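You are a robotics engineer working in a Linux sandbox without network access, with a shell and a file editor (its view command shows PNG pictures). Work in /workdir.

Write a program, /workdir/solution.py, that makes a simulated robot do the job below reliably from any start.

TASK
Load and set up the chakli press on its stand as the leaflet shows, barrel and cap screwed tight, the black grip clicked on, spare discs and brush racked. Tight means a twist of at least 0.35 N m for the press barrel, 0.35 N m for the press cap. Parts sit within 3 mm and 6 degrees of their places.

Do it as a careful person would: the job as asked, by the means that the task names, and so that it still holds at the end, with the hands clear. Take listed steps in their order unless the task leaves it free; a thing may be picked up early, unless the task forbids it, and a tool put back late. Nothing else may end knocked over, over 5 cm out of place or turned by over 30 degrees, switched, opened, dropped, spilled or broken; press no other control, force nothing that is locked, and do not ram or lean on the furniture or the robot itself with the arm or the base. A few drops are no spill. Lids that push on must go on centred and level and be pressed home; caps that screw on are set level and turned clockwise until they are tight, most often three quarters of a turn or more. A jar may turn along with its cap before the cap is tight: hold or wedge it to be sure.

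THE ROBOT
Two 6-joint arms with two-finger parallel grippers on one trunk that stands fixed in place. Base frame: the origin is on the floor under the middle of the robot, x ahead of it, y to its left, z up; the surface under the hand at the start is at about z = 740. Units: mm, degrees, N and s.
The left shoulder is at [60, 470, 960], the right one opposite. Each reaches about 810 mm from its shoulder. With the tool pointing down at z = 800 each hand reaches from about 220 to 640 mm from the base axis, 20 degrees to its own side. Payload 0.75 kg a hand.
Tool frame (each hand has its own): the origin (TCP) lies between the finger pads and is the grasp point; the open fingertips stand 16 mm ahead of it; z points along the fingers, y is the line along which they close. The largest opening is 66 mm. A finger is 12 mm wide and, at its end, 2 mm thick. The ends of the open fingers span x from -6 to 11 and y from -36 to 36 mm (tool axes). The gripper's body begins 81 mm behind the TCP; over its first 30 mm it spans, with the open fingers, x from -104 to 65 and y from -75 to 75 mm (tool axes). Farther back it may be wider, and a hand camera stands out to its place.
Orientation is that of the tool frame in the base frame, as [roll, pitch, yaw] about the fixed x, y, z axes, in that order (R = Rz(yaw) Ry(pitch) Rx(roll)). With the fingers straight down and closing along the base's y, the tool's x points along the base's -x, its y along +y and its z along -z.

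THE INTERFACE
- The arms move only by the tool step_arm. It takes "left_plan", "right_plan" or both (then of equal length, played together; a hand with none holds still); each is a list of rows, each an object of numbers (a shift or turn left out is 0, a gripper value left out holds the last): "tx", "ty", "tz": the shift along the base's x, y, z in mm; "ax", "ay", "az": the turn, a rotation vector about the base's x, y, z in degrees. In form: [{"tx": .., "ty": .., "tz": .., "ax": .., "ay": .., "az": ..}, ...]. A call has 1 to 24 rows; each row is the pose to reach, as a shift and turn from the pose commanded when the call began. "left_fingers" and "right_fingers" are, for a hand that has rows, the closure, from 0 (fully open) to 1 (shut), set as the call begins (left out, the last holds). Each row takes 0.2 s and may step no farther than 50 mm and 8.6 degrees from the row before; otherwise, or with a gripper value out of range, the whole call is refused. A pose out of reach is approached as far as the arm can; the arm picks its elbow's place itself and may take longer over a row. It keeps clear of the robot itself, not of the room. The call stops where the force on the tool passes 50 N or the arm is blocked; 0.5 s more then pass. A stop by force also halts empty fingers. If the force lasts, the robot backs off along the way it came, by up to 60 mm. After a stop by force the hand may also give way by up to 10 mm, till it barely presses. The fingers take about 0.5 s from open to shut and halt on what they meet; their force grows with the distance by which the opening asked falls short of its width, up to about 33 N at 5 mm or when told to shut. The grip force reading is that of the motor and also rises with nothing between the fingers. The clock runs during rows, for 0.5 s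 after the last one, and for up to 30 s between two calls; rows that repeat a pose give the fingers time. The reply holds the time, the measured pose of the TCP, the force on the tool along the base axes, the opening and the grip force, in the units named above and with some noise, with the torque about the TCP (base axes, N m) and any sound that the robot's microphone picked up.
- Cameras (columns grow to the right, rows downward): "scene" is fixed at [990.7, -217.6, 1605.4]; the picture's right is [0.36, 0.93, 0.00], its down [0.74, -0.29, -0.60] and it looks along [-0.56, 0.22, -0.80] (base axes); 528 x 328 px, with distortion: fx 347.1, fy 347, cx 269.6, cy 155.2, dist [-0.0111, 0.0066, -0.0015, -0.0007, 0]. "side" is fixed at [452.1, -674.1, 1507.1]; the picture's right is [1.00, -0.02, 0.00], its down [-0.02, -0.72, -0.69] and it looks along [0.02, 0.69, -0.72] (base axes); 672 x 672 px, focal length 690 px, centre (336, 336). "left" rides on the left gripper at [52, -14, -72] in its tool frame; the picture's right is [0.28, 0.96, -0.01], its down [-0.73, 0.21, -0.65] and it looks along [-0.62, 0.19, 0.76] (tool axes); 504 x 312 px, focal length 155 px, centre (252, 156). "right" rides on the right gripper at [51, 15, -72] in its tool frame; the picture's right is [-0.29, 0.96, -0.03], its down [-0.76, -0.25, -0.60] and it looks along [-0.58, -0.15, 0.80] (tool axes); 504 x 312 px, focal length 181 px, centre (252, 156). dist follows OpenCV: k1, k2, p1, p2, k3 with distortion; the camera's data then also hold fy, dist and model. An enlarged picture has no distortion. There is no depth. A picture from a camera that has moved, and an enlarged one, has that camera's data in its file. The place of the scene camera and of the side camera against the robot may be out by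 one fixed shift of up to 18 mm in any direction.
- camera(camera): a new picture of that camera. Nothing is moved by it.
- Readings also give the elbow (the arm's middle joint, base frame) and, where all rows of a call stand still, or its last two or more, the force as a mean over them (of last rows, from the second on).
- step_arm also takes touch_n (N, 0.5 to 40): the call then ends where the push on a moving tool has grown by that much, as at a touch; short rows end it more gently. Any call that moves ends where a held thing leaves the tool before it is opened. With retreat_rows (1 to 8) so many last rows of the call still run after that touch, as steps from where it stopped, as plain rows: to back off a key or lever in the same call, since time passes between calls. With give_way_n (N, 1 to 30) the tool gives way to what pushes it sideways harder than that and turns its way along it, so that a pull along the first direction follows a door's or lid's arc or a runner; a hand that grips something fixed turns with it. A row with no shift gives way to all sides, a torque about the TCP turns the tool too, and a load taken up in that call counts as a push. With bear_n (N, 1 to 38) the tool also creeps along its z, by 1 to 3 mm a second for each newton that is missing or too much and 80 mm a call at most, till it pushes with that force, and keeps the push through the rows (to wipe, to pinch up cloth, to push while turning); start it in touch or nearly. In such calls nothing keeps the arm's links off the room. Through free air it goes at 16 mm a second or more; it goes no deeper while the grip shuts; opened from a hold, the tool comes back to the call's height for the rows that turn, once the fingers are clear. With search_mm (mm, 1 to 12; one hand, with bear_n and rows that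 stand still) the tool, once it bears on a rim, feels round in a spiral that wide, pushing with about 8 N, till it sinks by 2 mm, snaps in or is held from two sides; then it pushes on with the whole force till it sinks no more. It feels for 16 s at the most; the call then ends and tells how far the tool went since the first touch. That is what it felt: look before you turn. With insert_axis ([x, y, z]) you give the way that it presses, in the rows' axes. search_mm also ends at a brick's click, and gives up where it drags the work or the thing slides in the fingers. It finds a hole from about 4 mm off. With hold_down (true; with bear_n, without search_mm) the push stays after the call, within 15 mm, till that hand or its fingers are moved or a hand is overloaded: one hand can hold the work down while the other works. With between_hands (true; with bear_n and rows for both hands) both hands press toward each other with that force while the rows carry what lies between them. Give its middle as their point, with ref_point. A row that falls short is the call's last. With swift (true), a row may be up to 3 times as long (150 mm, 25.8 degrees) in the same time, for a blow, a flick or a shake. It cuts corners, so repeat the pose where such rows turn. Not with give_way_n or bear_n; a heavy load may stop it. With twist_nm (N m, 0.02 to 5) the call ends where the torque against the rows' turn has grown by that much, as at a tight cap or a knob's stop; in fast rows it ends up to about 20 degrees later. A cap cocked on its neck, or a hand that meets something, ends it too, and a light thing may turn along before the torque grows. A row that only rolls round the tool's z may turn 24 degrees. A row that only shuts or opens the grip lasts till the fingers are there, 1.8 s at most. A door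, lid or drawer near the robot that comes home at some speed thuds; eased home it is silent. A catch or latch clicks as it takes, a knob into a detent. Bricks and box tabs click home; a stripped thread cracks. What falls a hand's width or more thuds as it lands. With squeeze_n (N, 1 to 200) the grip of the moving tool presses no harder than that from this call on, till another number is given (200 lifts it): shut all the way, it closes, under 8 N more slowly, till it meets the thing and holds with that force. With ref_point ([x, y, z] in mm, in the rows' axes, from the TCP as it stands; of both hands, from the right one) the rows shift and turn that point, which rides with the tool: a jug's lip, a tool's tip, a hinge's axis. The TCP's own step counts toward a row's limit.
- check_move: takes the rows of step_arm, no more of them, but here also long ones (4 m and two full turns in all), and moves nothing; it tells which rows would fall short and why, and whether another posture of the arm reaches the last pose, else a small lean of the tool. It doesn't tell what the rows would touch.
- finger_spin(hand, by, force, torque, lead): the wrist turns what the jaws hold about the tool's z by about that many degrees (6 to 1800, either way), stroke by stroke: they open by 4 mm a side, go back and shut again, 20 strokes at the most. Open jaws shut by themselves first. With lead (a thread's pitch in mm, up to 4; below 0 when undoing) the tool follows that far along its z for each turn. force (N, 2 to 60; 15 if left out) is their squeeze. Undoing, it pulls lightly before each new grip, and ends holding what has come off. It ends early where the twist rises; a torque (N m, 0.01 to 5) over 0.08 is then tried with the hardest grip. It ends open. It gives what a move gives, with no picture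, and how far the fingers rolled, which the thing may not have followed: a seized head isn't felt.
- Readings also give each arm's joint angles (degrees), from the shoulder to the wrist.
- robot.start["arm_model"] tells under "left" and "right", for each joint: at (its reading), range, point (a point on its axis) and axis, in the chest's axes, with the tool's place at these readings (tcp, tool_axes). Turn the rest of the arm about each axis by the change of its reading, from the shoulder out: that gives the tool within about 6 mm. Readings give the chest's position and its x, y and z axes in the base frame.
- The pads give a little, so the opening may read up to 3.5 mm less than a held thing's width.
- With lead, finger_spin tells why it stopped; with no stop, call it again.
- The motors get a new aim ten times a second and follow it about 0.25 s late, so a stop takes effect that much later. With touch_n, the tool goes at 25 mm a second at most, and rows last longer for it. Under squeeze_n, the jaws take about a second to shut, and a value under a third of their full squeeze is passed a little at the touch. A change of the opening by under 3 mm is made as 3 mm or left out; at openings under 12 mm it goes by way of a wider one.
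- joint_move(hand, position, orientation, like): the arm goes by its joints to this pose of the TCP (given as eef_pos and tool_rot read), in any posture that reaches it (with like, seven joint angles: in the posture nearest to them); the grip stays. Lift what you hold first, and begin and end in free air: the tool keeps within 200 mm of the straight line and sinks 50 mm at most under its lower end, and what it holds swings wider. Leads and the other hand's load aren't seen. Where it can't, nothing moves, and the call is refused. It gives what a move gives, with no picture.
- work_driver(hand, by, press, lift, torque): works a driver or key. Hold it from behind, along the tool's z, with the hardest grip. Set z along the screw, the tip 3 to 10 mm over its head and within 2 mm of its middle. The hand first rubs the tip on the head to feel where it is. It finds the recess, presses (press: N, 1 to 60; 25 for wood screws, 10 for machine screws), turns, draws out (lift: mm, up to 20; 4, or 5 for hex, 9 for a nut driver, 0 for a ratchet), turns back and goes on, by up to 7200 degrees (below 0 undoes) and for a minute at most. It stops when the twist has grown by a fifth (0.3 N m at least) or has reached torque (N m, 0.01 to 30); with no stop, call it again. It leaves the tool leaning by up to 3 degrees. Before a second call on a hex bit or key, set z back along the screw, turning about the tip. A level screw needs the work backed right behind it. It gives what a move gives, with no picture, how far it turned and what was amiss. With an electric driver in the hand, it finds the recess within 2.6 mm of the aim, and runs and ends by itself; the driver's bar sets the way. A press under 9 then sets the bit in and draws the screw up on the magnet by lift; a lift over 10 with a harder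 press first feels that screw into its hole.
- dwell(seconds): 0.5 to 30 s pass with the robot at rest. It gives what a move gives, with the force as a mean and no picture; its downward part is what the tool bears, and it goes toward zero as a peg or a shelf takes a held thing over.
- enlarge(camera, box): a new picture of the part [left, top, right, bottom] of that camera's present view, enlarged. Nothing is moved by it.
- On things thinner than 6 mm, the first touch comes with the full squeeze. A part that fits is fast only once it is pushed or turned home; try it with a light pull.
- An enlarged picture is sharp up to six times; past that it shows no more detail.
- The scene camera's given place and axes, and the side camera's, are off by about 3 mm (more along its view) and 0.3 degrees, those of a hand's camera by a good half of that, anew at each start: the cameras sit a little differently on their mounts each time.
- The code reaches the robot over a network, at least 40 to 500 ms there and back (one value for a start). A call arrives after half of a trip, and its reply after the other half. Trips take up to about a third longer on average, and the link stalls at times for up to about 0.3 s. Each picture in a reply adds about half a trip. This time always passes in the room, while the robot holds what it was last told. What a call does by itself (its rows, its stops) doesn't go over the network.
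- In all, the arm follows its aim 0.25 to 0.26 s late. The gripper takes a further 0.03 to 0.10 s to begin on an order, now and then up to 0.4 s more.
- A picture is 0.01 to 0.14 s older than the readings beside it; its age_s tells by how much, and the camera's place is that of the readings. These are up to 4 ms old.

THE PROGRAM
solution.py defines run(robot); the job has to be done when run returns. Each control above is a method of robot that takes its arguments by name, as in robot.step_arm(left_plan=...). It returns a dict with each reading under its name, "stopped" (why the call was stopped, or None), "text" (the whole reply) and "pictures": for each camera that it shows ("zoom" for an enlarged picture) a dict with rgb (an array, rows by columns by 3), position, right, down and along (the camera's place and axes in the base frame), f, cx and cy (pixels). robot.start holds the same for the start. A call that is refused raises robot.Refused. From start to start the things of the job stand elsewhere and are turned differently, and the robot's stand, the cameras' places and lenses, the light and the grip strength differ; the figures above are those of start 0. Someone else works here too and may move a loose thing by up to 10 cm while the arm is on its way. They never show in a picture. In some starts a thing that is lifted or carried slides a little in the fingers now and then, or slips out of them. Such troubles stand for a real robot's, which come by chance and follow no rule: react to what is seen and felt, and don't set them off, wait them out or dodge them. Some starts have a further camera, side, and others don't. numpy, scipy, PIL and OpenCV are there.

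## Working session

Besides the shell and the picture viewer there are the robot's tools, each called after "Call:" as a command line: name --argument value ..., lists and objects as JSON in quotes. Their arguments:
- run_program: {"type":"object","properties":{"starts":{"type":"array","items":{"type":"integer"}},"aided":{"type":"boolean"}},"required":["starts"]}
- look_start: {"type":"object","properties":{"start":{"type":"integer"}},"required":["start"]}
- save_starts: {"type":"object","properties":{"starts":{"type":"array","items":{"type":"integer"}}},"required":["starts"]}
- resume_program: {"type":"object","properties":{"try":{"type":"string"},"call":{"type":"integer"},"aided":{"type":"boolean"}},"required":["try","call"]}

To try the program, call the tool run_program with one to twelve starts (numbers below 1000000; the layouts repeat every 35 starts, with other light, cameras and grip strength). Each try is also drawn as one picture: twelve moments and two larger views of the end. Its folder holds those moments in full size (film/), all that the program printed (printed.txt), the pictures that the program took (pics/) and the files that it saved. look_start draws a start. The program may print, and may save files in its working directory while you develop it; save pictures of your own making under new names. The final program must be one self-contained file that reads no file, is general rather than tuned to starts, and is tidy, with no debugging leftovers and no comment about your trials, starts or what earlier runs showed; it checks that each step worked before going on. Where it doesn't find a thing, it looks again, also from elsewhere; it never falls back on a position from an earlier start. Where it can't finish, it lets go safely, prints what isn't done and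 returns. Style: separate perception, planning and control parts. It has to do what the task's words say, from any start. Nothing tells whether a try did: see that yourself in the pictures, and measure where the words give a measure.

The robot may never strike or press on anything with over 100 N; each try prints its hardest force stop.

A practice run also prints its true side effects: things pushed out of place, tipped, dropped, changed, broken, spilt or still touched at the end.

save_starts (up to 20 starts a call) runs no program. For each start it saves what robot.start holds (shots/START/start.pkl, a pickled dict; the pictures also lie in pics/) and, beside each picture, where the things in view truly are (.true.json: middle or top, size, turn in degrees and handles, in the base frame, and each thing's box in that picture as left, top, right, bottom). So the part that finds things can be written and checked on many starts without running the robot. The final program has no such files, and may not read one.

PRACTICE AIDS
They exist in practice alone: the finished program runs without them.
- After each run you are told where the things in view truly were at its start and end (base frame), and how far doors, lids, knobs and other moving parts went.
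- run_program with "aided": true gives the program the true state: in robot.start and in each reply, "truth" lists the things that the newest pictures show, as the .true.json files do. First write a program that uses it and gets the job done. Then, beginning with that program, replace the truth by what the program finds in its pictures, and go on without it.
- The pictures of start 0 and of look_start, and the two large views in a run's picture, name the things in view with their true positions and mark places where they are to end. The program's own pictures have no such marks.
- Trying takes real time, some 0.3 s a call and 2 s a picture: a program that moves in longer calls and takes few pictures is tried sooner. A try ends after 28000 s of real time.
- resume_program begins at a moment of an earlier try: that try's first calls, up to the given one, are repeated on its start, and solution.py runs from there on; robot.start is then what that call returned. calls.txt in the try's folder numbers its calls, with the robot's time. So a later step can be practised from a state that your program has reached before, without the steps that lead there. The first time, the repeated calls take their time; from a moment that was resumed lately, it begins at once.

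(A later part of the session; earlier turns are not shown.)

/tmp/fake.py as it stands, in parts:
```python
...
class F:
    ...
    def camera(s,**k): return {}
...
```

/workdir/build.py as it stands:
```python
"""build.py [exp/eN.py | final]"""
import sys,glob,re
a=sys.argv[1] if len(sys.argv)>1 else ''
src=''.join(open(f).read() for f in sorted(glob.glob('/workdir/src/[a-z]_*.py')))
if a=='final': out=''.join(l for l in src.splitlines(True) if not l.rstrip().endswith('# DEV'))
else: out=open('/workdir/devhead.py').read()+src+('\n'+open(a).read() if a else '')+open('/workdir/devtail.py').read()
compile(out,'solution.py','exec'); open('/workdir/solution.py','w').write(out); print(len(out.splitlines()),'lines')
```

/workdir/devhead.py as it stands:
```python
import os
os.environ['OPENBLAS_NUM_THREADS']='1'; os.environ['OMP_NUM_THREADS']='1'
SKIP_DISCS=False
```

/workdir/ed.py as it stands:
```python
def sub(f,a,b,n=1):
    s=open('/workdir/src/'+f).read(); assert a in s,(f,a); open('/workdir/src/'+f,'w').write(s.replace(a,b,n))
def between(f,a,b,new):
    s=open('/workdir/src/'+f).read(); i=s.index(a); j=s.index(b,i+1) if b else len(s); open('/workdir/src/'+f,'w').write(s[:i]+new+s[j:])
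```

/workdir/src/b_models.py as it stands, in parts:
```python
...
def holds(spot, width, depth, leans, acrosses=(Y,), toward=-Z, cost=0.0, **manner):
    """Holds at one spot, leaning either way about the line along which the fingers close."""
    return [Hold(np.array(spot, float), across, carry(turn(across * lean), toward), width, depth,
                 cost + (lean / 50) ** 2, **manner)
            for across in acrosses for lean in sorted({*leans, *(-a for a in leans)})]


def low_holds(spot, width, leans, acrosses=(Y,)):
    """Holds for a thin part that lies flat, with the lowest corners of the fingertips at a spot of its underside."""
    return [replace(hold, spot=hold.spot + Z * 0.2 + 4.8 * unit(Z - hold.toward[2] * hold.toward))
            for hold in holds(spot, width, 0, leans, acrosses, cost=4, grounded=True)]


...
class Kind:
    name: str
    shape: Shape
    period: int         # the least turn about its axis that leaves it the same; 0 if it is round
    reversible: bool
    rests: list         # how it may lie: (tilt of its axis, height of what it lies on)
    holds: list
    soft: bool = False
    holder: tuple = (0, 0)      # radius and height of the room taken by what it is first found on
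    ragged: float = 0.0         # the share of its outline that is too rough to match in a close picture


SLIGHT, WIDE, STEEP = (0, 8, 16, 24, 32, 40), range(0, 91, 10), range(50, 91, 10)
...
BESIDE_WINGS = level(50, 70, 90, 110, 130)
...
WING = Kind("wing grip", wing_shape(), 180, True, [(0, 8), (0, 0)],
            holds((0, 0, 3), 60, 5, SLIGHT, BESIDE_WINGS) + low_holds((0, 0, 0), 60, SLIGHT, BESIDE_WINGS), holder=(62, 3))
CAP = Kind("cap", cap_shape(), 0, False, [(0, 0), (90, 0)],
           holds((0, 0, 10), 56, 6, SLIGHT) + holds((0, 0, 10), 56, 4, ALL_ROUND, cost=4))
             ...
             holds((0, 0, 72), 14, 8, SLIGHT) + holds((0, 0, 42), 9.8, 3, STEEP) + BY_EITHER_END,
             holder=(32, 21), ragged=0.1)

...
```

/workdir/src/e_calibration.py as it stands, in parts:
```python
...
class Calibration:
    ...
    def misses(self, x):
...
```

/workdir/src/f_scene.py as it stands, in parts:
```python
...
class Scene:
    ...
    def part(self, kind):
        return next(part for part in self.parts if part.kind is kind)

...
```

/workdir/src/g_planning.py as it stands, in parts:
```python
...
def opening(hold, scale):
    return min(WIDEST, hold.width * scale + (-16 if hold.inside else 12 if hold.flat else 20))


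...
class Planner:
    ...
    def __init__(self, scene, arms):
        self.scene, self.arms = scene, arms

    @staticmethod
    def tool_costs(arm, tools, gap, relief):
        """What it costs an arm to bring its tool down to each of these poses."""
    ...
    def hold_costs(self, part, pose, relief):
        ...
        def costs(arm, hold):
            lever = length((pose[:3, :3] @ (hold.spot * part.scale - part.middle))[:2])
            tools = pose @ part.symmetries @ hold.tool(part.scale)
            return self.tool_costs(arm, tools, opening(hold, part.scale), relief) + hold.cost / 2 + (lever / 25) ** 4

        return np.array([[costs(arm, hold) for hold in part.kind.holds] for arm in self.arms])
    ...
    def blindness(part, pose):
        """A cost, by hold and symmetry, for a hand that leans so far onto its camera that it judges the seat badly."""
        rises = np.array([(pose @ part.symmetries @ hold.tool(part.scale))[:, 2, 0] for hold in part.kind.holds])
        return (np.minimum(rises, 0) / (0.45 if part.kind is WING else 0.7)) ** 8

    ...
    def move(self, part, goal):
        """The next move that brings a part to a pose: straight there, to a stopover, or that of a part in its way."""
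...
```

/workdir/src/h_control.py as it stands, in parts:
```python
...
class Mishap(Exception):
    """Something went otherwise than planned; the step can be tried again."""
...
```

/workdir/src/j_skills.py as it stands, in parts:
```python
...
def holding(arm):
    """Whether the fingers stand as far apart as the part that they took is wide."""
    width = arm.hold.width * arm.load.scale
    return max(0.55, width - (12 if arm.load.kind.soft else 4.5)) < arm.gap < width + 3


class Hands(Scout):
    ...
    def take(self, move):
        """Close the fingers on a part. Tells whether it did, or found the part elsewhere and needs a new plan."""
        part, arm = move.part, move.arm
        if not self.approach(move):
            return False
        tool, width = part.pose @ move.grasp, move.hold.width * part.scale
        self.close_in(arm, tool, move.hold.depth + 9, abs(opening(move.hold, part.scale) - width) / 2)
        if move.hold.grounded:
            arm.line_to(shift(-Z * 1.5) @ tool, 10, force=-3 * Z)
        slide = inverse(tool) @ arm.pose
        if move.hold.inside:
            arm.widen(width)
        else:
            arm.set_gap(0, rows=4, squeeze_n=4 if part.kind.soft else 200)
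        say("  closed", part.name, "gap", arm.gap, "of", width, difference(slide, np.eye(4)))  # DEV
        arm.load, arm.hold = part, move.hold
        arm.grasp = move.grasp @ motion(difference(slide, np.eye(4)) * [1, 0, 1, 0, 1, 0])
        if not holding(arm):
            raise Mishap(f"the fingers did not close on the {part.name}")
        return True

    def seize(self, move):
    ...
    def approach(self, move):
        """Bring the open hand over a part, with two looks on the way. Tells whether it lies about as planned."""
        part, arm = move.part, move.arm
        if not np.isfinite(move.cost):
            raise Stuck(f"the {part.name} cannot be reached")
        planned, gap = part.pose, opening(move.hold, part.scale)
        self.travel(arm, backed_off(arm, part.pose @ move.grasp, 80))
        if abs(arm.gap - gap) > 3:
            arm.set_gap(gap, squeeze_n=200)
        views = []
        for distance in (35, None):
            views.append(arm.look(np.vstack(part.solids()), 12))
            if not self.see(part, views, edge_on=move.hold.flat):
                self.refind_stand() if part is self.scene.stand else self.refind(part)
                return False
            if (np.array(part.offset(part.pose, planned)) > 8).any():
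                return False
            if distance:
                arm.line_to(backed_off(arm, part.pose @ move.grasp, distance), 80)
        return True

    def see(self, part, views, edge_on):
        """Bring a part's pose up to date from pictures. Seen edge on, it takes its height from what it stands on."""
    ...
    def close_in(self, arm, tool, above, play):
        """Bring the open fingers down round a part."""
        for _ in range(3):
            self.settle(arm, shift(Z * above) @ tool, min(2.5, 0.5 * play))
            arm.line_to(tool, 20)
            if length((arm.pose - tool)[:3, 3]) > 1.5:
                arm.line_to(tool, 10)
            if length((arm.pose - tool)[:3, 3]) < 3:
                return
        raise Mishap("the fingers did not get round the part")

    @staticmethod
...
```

View /workdir/v/a.jpg

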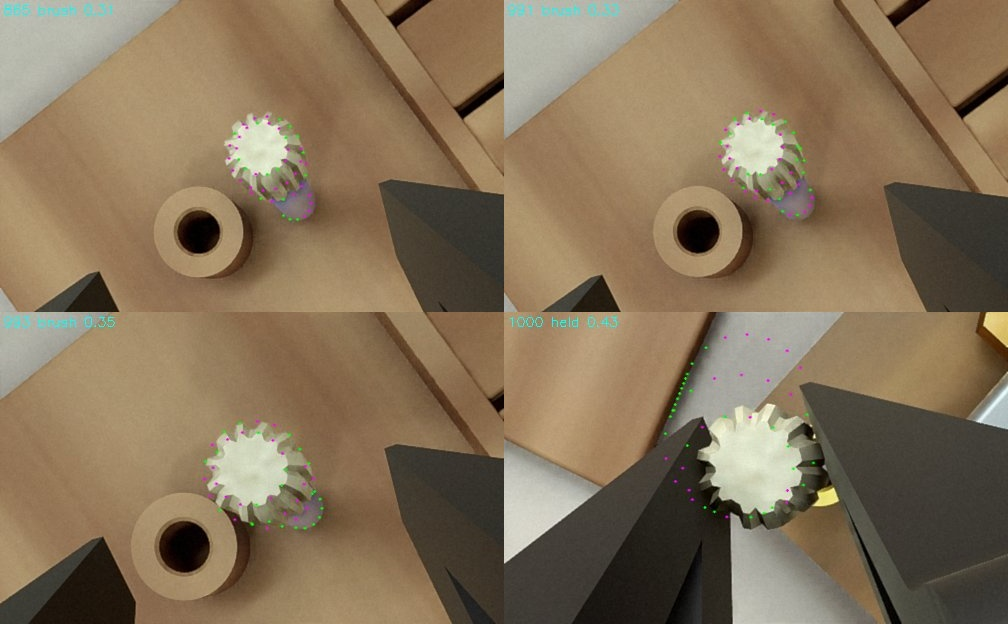

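```bash
cd /workdir && cat > e.py <<'E'
from ed import *
sub('b_models.py','''    ragged: float = 0.0         # the share of its outline that is too rough to match in a close picture
''','''    ragged: float = 0.0         # the share of its outline that is too rough to match in a close picture
    blind_lean: float = 45.0    # a hand that leans this far onto its camera judges the part or its seat badly
''')
sub('b_models.py','''            holds((0, 0, 3), 60, 5, SLIGHT, BESIDE_WINGS) + low_holds((0, 0, 0), 60, SLIGHT, BESIDE_WINGS), holder=(62, 3))''',
'''            holds((0, 0, 3), 60, 5, SLIGHT, BESIDE_WINGS) + low_holds((0, 0, 0), 60, SLIGHT, BESIDE_WINGS),
            holder=(62, 3), blind_lean=27)''')
sub('b_models.py','holder=(32, 21), ragged=0.1)','holder=(32, 21), ragged=0.1, blind_lean=22)')
sub('g_planning.py','''        """A cost, by hold and symmetry, for a hand that leans so far onto its camera that it judges the seat badly."""''',
'''        """A cost, by hold and symmetry, for a hand that leans too far onto its camera."""''')
sub('g_planning.py','(0.45 if part.kind is WING else 0.7)) ** 8','np.sin(np.radians(part.kind.blind_lean))) ** 8')
sub('g_planning.py','''        self.scene, self.arms = scene, arms

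''','''        self.scene, self.arms = scene, arms
        self.misses = []    # poses of the tool at which a part was to be taken, in vain

''')
sub('g_planning.py','''            return self.tool_costs(arm, tools, opening(hold, part.scale), relief) + hold.cost / 2 + (lever / 25) ** 4
''','''            misses = sum((np.abs(tools - miss) < [0.3, 0.3, 0.3, 12]).all(axis=(1, 2)) for miss in self.misses)
            return (self.tool_costs(arm, tools, opening(hold, part.scale), relief)
                    + hold.cost / 2 + (lever / 25) ** 4 + 1.5 * misses)
''')
sub('j_skills.py','''        if not holding(arm):
            raise Mishap(f"the fingers did not close on the {part.name}")
''','''        if not holding(arm):
            self.planner.misses.append(tool)
            raise Mishap(f"the fingers did not close on the {part.name}")
''')
sub('j_skills.py','''            if not self.see(part, views, edge_on=move.hold.flat):
''','''            if not self.see(part, views, edge_on=move.hold.flat):
                self.planner.misses.append(planned @ move.grasp)
''')
sub('j_skills.py','''                return
        raise Mishap("the fingers did not get round the part")''','''                return
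        self.planner.misses.append(tool)
        raise Mishap("the fingers did not get round the part")''')
E
python e.py; python build.py && python lint.py; grep -h "STEP brush" runs/05[2-7]*/log.txt | sed -E 's/.*STEP//' | awk '{print}' | tr -s ' ' | sort -k2 -n | tail -40; cat exp/p2.py; ./lg 057_start228 | grep -A60 "STEP ring" | head -90
```

```text
2839 lines
 brush 0.16 right [ 0. 0. 72.] [ 0.14 0. -0.99] False [-24. 42. 68. 1. 62. -5.]
 brush 0.17 right [ 0. 0. 72.] [ 0.14 0. -0.99] False [-20. 21. 110. 8. 43. -45.]
 brush 0.19 right [ 0. 0. 72.] [ 0.14 0. -0.99] False [-26. 31. 89. -1. 52. 4.]
 brush 0.21 right [ 0. 0. 72.] [ 0.14 0. -0.99] False [-35. 38. 78. 1. 56. -5.]
 brush 0.32 left [ 0. 0. 72.] [ 0.14 0. -0.99] False [68. 51. 56. 0. 65. -2.]
 brush 0.32 right [ 0. 0. 72.] [ 0.14 0. -0.99] False [-37. 45. 65. -0. 62. 3.]
 brush 0.43 right [ 0. 0. 72.] [ 0.28 0. -0.96] False [-25. 46. 65. -2. 53. 6.]
 brush 0.47 right [ 0. 0. 72.] [ 0.28 0. -0.96] False [-30. 35. 83. 0. 46. -0.]
 brush 0.55 right [ 0. 0. 72.] [ 0.28 0. -0.96] False [-38. 50. 56. -1. 59. 2.]
 brush 0.57 right [ 0. 0. 72.] [ 0.28 0. -0.96] False [-38. 50. 55. -1. 58. 2.]
 brush 0.6 right [ 0. 0. 72.] [ 0.28 0. -0.96] False [-28. 32. 88. -1. 45. 2.]
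 brush 0.79 right [ 0. 0. 72.] [ 0.28 0. -0.96] False [-30. 35. 83. -0. 46. 0.]
 brush 1.14 right [ 0. 0. 72.] [ 0.28 0. -0.96] False [-21. 38. 80. 0. 46. -0.]
 brush 1.57 right [ 0. 0. 72.] [-0.41 0. -0.91] False [ -28. 47. 64. -24. 60. -108.]
 brush 1.59 right [ 0. 0. 72.] [-0.41 0. -0.91] False [ -29. 47. 64. -23. 56. -118.]
 brush 1.6 right [ 0. 0. 72.] [ 0.41 0. -0.91] False [-33. 44. 68. -10. 44. 22.]
 brush 1.78 right [ 0. 0. 72.] [-0.28 0. -0.96] False [ -13. 47. 63. -13. 60. -128.]
 brush 2.05 right [ 0. 0. 72.] [-0.28 0. -0.96] False [-20. 47. 64. -14. 78. -56.]
 brush 3.4 right [ 0. 0. 72.] [ 0.28 0. -0.96] [286. 84. 742.59] [-25. 34. 85. -2. 45. 6.]
 brush 3.42 right [ 0. 0. 72.] [ 0.14 0. -0.99] [274. -72. 742.61] [-37. 45. 65. -0. 62. 3.]
 brush 3.49 right [ 0. 0. 72.] [ 0.28 0. -0.96] [286. 84. 743.17] [-25. 34. 85. -2. 45. 6.]
 brush 3.54 right [ 0. 0. 72.] [ 0.28 0. -0.96] [298. 84. 748.28] [-25. 35. 84. 2. 46. -6.]
 brush 3.78 right [ 0. 0. 72.] [ 0.28 0. -0.96] [322. 84. 735.18] [-28. 48. 60. -1. 56. 2.]
 brush 4.78 right [ 0. 0. 72.] [-0.41 0. -0.91] False [-35. 46. 67. 22. 79. 59.]
 brush 5.07 right [ 0. 0. 72.] [ 0.14 0. -0.99] False [-22. 28. 95. 0. 49. -2.]
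 brush 5.73 left [ 0. 0. 42.] [-0.87 0. -0.5 ] False [ 33. 43. 85. -25. 70. 135.]
 brush 5.84 right [ 0. 0. 72.] [-0.53 0. -0.85] False [-38. 47. 65. 33. 55. 105.]
 brush 5.84 right [ 0. 0. 72.] [-0.53 0. -0.85] False [-38. 47. 65. 33. 55. 105.]
 brush 5.84 right [ 0. 0. 72.] [-0.53 0. -0.85] False [-38. 47. 65. 33. 55. 105.]
 brush 5.84 right [ 0. 0. 72.] [-0.53 0. -0.85] False [-38. 47. 65. 33. 55. 105.]
 brush 5.84 right [ 0. 0. 72.] [-0.53 0. -0.85] False [-38. 47. 65. 33. 55. 105.]
 brush 5.84 right [ 0. 0. 72.] [-0.53 0. -0.85] False [-38. 47. 65. 33. 55. 105.]
 brush 5.85 right [ 0. 0. 72.] [-0.53 0. -0.85] False [-38. 47. 65. 33. 55. 105.]
 brush 5.85 right [ 0. 0. 72.] [-0.53 0. -0.85] False [-38. 47. 65. 33. 55. 105.]
 brush 5.85 right [ 0. 0. 72.] [-0.53 0. -0.85] False [-38. 47. 65. 33. 55. 105.]
 brush 5.85 right [ 0. 0. 72.] [-0.53 0. -0.85] False [-38. 47. 65. 33. 55. 105.]
 brush 5.85 right [ 0. 0. 72.] [-0.53 0. -0.85] False [-38. 47. 65. 33. 55. 105.]
 brush 5.85 right [ 0. 0. 72.] [-0.53 0. -0.85] False [-38. 47. 65. 33. 55. 105.]
 brush 14.75 left [ 0. 0. 42.] [ 1. 0. -0.] [466. 344.1 763.72] [64. 54. 60. -2. 65. 79.]
 brush 15.49 right [ 0. 0. 72.] [-0.9 0. -0.44] False [ -48. 62. 46. 27. 74. -120.]
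"""offline whole-plan costs from logged scenes"""
import sys; sys.path.insert(0,'/workdir')
from dev import *
import dev
exec(open('src/z_job.py').read())
def load(rn):
    f=f'runs/{rn}/scene.pkl'
    if not os.path.exists(f):
        N={}
        for n,k,r in readlog(rn):
            if n=='start': N['start']=r
            if n=='note' and k in('cal','scene'): N[k]=r
            if 'scene' in N: break
        pickle.dump(N,open(f,'wb'))
    N=pickle.load(open(f,'rb')); rb=Stub(); rb.start=N['start']; A=[Arm(rb,h) for h in('left','right')]
    stand,scale,c=N['cal']; sc=Scene(stand,scale); sc.boards,sc.edge,poses=N['scene']
    for p,q in zip(sc.parts,poses): p.pose=q
    if SEED:
        rng=np.random.default_rng([SEED,int(rn.split('start')[1])])
        mid=np.vstack(sc.boards).mean(0); F=sc.edge@shift(carry(inverse(sc.edge),mid)*[0,1,0])
        G=shift([rng.uniform(205,320),rng.uniform(-100,100),F[2,3]])@turn(Z*rng.uniform(-7,7)); M=G@inverse(F)
        for p in [sc.stand,*sc.parts]: p.pose=M@p.pose
        sc.boards=[carry(M,b) for b in sc.boards]; sc.edge=M@sc.edge
        if rng.random()<.3: sc.stand.pose=sc.stand.pose@turn(Z*180)
        b=sc.part(BARREL); b.pose=turn(Z*rng.choice([-60,0,60]),b.centre)@b.pose
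    sc.note_holders()
    for a in A: a.offsets,a.mount=c[a.name]; a.measured=a.chain.solve(parking(a))-a.offsets
    return sc,A
class Sim(Job):
    def __init__(s,rn): s.scene,s.arms=load(rn); s.planner=Planner(s.scene,s.arms); s.active=None; s.out=[]; s.rng=np.random.default_rng(SEED)
    def get_bearings(s): pass
    def drag_stand(s,arm,move):
        arm.load=None
        sc=s.scene; a=s.planner.stand_cost(sc.stand.pose); g=shift(move)@sc.stand.pose if move.shape==(3,) else move
        d=difference(g,sc.stand.pose)
        sc.move_stand(nudged(g,s.rng.normal(0,1,6)*[3,3,0,0,0,1.5]*(SEED>0))); s.out.append(f'drag({d[0]:.0f},{d[1]:.0f},{d[5]:.0f}){a:.0f}>{s.planner.stand_cost(sc.stand.pose):.0f}')
    def take(s,move):
        if not np.isfinite(move.cost): raise Stuck('x')
        part=move.part; a=move.arm; a.load,a.hold,a.grasp=part,move.hold,move.grasp; s.out.append(f'{"d" if part.kind is DISC else part.name[:3]}{a.name[0].upper()}{move.cost:.0f}'); return True
    def put_aside(s,arm,place): arm.load.pose=place; arm.load=None; s.out[-1]+='~'
    def mount(s,step):
        s.step=step; a=s.fetch(step); a.load=None; p=step.part; p.pose=s.place_of(step,step.seat); p.mounted=True
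        v=min(s.planner.vantages(a,p,False)[0] for a in s.arms)
        if v>32: s.out.append(f'(v{v:.0f})')
    def screw(s,part,t):
        m,a=s.planner.stroke(part,t.holds); s.out.append(f'scr{a if np.isfinite(m.cost) else m.cost}')
    def screw_barrel(s,step): pass
    def check_plunger(s,step): pass
    def retighten_barrel(s,step): pass
    def screw_cap(s,step): s.screw(step.part,CAP_HOME)
    def click_grip(s,step):
        grip,cap=step.part,s.scene.part(CAP)
        s.out.append('brace%.0f'%s.planner.brace(carry(cap.pose,Z*CAP_HEIGHT*cap.scale)+Z*3,carry(grip.pose,Z*GRIP_HEIGHT*grip.scale))[0])
SKIP_DISCS=False; SEED=int(os.environ.get('SEED',0))
def say(*a): pass
if __name__=='__main__':
  for rn in sys.argv[1:]:
    if ':' in rn: SEED=int(rn.split(':')[0]); rn=[l for l in open('exp/layouts').read().split() if l.endswith('start'+rn.split(':')[1])][0]
    rn=os.path.basename(rn); j=Sim(rn); t=time.time()
    try: j.work()
    except Stuck as e:
        st=j.step; p=st.part; g=j.place_of(st,st.seat,st.drop); R=Relief(j.scene,p)
        f=lambda pose,r:np.minimum(j.planner.hold_costs(p,pose,r).min(axis=(1,2)),99).astype(int)
        j.out.append(f'STUCK {p.name} {p.centre[:2].astype(int)} pick{f(p.pose,None)}{f(p.pose,R)} to {g[:2,3].astype(int)} y{heading(j.scene.stand.pose[:,0]):.0f} {f(g,None)}{f(g,R)} stops{len(j.planner.stopovers(p,R))}'.replace('[ ','[').replace('  ',' '))
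    import re
    if os.environ.get('BAD') and not re.search(r'STUCK|inf',' '.join(j.out)): continue
    print(SEED,rn[9:],*[o for o in j.out if os.environ.get('ALL') or not re.fullmatch(r'[a-z]+[LR][0-5]|scr2[789]0|brace[0-9]',o)],f'{time.time()-t:.0f}s',flush=True)
313 STEP ring 0.28 left [0. 0. 14.] [0. -0.1 -0.9] False [23. 50. 64. -3. 58. 17.]
318 see ring 0.78 737 [-0.5 -0.4 0.4] [-0. -0.2 0.0]
320 see ring 0.79 740 [0.3 -0.1 -0.5] [0.0 -0.2 -0.0]
320 see ring 0.79 1480 [0.0 0.0 -0.0] [-0.0 -0.0 0.0]
321 settle [0.45 -0.8 1.2 -0.1 -0.2 0.2]
323 closed ring gap 59.7 of 60.23 [-0.0 0.1 -0.3 0.0 -0.0 -0.0]
326 held ring 0.81 680 59.7 [0.0 -0.2 0.1] [-0.0 0.0 0.0]
326 lookout [0. 0. 0.]
327 see stand 0.76 [217] [-0.7 -0.2 0.5 -0.1]
328 settle [-0.82 0.9 -1.4 0.2 0.2 0.1]
330 settle [-1.72 0.9 -2.0 0.4 0.4 -0.1]
331 rim 0 3 [1.25 0. 0.2] [0.2 0.1 -0.3]
333 held ring 0.81 687 59.7 [-0.0 -0.0 -0.0] [0.0 -0.5 0.0]
334 settle [-0.85 0.5 -1.5 0.2 0.3 0.0]
335 rim 0 3 [0.02 0.3 0.5] [-0.0 0.0 -0.0]
337 held ring 0.8 687 59.7 [-0.03 0.0 0.0] [-0.0 -0.1 -0.0]
338 settle [1.4 -1.07 2.0 -0.5 -0.2 0.1]
340 settle [-0.44 0.2 -0.2 -0.0 0.2 0.1]
341 rim 0 3 [0.47 -1.2 0.4] [-0.1 0.1 -0.2]
343 held ring 0.81 687 59.7 [-0.0 -0.0 -0.0] [0. -0.0 0.0]
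344 settle [-1.44 0.8 -1.3 0.2 0.0 0.2]
346 settle [-0.74 0.0 -0.0 0.1 -0.0 0.1]
347 rim 0 3 [-0.24 1.5 0.7] [-0.1 -0.1 -0.1]
349 held ring 0.8 687 59.7 [-0. 0.01 0.] [0.0 -0.0 -0.0]
350 settle [-0.29 -0.4 -0.1 -0.0 0.0 -0.0]
351 rim 0 3 [0.7 0.52 0.5] [-0.2 -0.0 -0.2]
353 held ring 0.82 687 59.7 [-0. -0. -0.0] [-0.0 -0.1 0.0]
354 settle [0.5 0.24 -2.1 0.1 -0.0 0.0]
355 rim 0 3 [-1.55 -0.4 0.0] [-0. -0.3 -0.0]
357 held ring 0.8 687 59.7 [-0.01 0.0 -0.0] [-0.2 -0.1 -0.0]
360 held ring 0.8 687 59.7 [0. 0.02 -0.0] [-0.0 -0.0 0.0]
360 lookout [0. 0. 0.]
361 see stand 0.76 [201] [0.0 0.1 0.0 0.0]
362 settle [0.23 0.3 -0.4 0.1 -0.0 -0.1]
363 rim 0 3 [-0.3 -0.3 -3.28] [0.1 -0.0 -0.1]
364 down 2 [0.19 0.2 0.6 0.0 -0.1 -0.2]
370 see stand 0.77 [206] [0.0 0.2 -0.5 0.0]
373 see ring 0.79 1312 [-0.1 -0.3 0.1] [-0.3 0.1 0.]
373 SITS ring [-0.12 -29.9 -6.2] [0.1 -0.0 0.7] 0.31
373 SITS ring [-0.12 -29.9 -6.2] [0.1 -0.0 0.7] 0.31
373 STEP star disc 4.07 right [0. 0. 1.2] [0.5 0. -0.8] False [-29. 43. 84. -35. 65. 122.]
379 see star disc 0.93 292 [1.4 0.1 -0.6] [0.1 -0.1 -0.0]
381 see star disc 0.92 288 [-0.0 0.4 -0.6] [0.1 -0.1 -0.0]
381 see star disc 0.93 580 [0.1 -0.4 0.4] [-0.0 -0.0 0.0]
382 settle [1.02 0.0 0.7 0.0 -0.1 -0.0]
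384 closed star disc gap 45.1 of 46.73 [0.4 -0.1 -0.0 0.0 0.0 0.1]
387 held star disc 0.85 240 45.1 [0.2 -0.1 0.2] [-0.0 -0.0 -0.2]
387 lookout [0. 0. 0.]
388 see stand 0.76 [103] [1.6 -0.4 0.1 0.2]
389 see ring 0.83 385 [-0.3 -0.4 -0.2] [0. 0. -0.1]
390 settle [-0.47 0.4 -0.4 -0.1 -0.2 0.0]
398 see stand 0.78 [222] [-1.5 0.3 -0.4 -0.3]
401 see star disc 0.86 348 [0.0 -0.0 -1.4] [-0.1 0.2 0.4]
401 SITS star disc [0.67 -29.7 -0.6] [-0.7 -0.0 0.0] 0.21
401 SITS star disc [0.67 -29.7 -0.6] [-0.7 -0.0 0.0] 0.21
401 STEP barrel 9.42 left [0. 0. 34.] [0.9 0. -0.3] [466. 360. 758.6] [5. 59. 48. -0. 89. 1.]
403 see barrel 0.76 597 [-0.9 -3.5 1.5] [0.0 0.9 -0.3]
405 see barrel 0.78 602 [0.0 -0.1 0.5] [0.1 1.1 -0.]
405 see barrel 0.78 1200 [0.1 0.1 -0.7] [0.0 -0.1 0.]
406 settle [0.3 -0.64 2.1 -0.0 -0.0 -0.0]
409 settle [1.15 -0.1 1.4 0.0 -0.3 0.0]
```

```bash
cd /workdir && cat > e.py <<'E'
from ed import *
sub('g_planning.py','(np.minimum(rises, 0) / np.sin(np.radians(part.kind.blind_lean))) ** 8','np.clip(-rises / np.sin(np.radians(part.kind.blind_lean)), 0, 1.4) ** 8')
E
python e.py; python build.py && python lint.py; timeout 550 python exp/p2.py runs/057_start228 runs/057_start227 runs/057_start225 runs/054_start202 runs/054_start204 runs/054_start210 runs/043_start146
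```

```text
2839 lines
0 228 drag(-50,10,0)41>12 barL9~ bruR4~ 6s
0 227 drag(-90,0,0)56>6 bruR3~ 5s
0 225 drag(-140,30,0)79>10 capL4~ drag(0,30,0)10>7 6s
0 202 drag(-50,30,0)22>0 5s
0 204 drag(-20,-50,0)28>3 dR4~ 4s
0 210 drag(-30,0,0)17>8 rinL6 barL13~ winL6 7s
0 146 drag(-60,-70,0)41>2 4s
```

```bash
cd /workdir && grep -n "blind_lean\|misses" src/*.py && python build.py && python lint.py; ls runs | tail -3
```

```text
src/b_models.py:162:    blind_lean: float = 45.0    # a hand that leans this far onto its camera judges the part or its seat badly
src/b_models.py:189:            holder=(62, 3), blind_lean=27)
src/b_models.py:196:             holder=(32, 21), ragged=0.1, blind_lean=22)
src/e_calibration.py:100:            misses = np.linalg.norm(self.misses(self.unknowns)[-6 * len(self.sightings):].reshape(-1, 6), axis=1)
src/e_calibration.py:101:            if misses.max() < 6:
src/e_calibration.py:103:            del self.sightings[misses.argmax()]
src/e_calibration.py:112:    def misses(self, x):
src/e_calibration.py:114:        misses = [[x[4] / 5, (stand[2, 3] - STAND_HEIGHT - TABLE_ROUGHLY) / 10]]
src/e_calibration.py:116:            misses += [offsets / [1.5, 1, 1, 4, 2, 4], weights @ (mount_error - mean)]
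src/e_calibration.py:120:            misses.append(weights @ difference(expected, seen))
src/e_calibration.py:121:        return np.concatenate(misses)
src/e_calibration.py:124:        self.unknowns = least_squares(self.misses, self.unknowns, loss="soft_l1", f_scale=2.5, ftol=1e-3).x
src/g_planning.py:95:        self.misses = []    # poses of the tool at which a part was to be taken, in vain
src/g_planning.py:115:            misses = sum((np.abs(tools - miss) < [0.3, 0.3, 0.3, 12]).all(axis=(1, 2)) for miss in self.misses)
src/g_planning.py:117:                    + hold.cost / 2 + (lever / 25) ** 4 + 1.5 * misses)
src/g_planning.py:125:        return np.clip(-rises / np.sin(np.radians(part.kind.blind_lean)), 0, 1.4) ** 8
src/j_skills.py:39:            self.planner.misses.append(tool)
src/j_skills.py:62:                self.planner.misses.append(planned @ move.grasp)
src/j_skills.py:98:        self.planner.misses.append(tool)
2839 lines
057_start232
057_start233
057_start234
```

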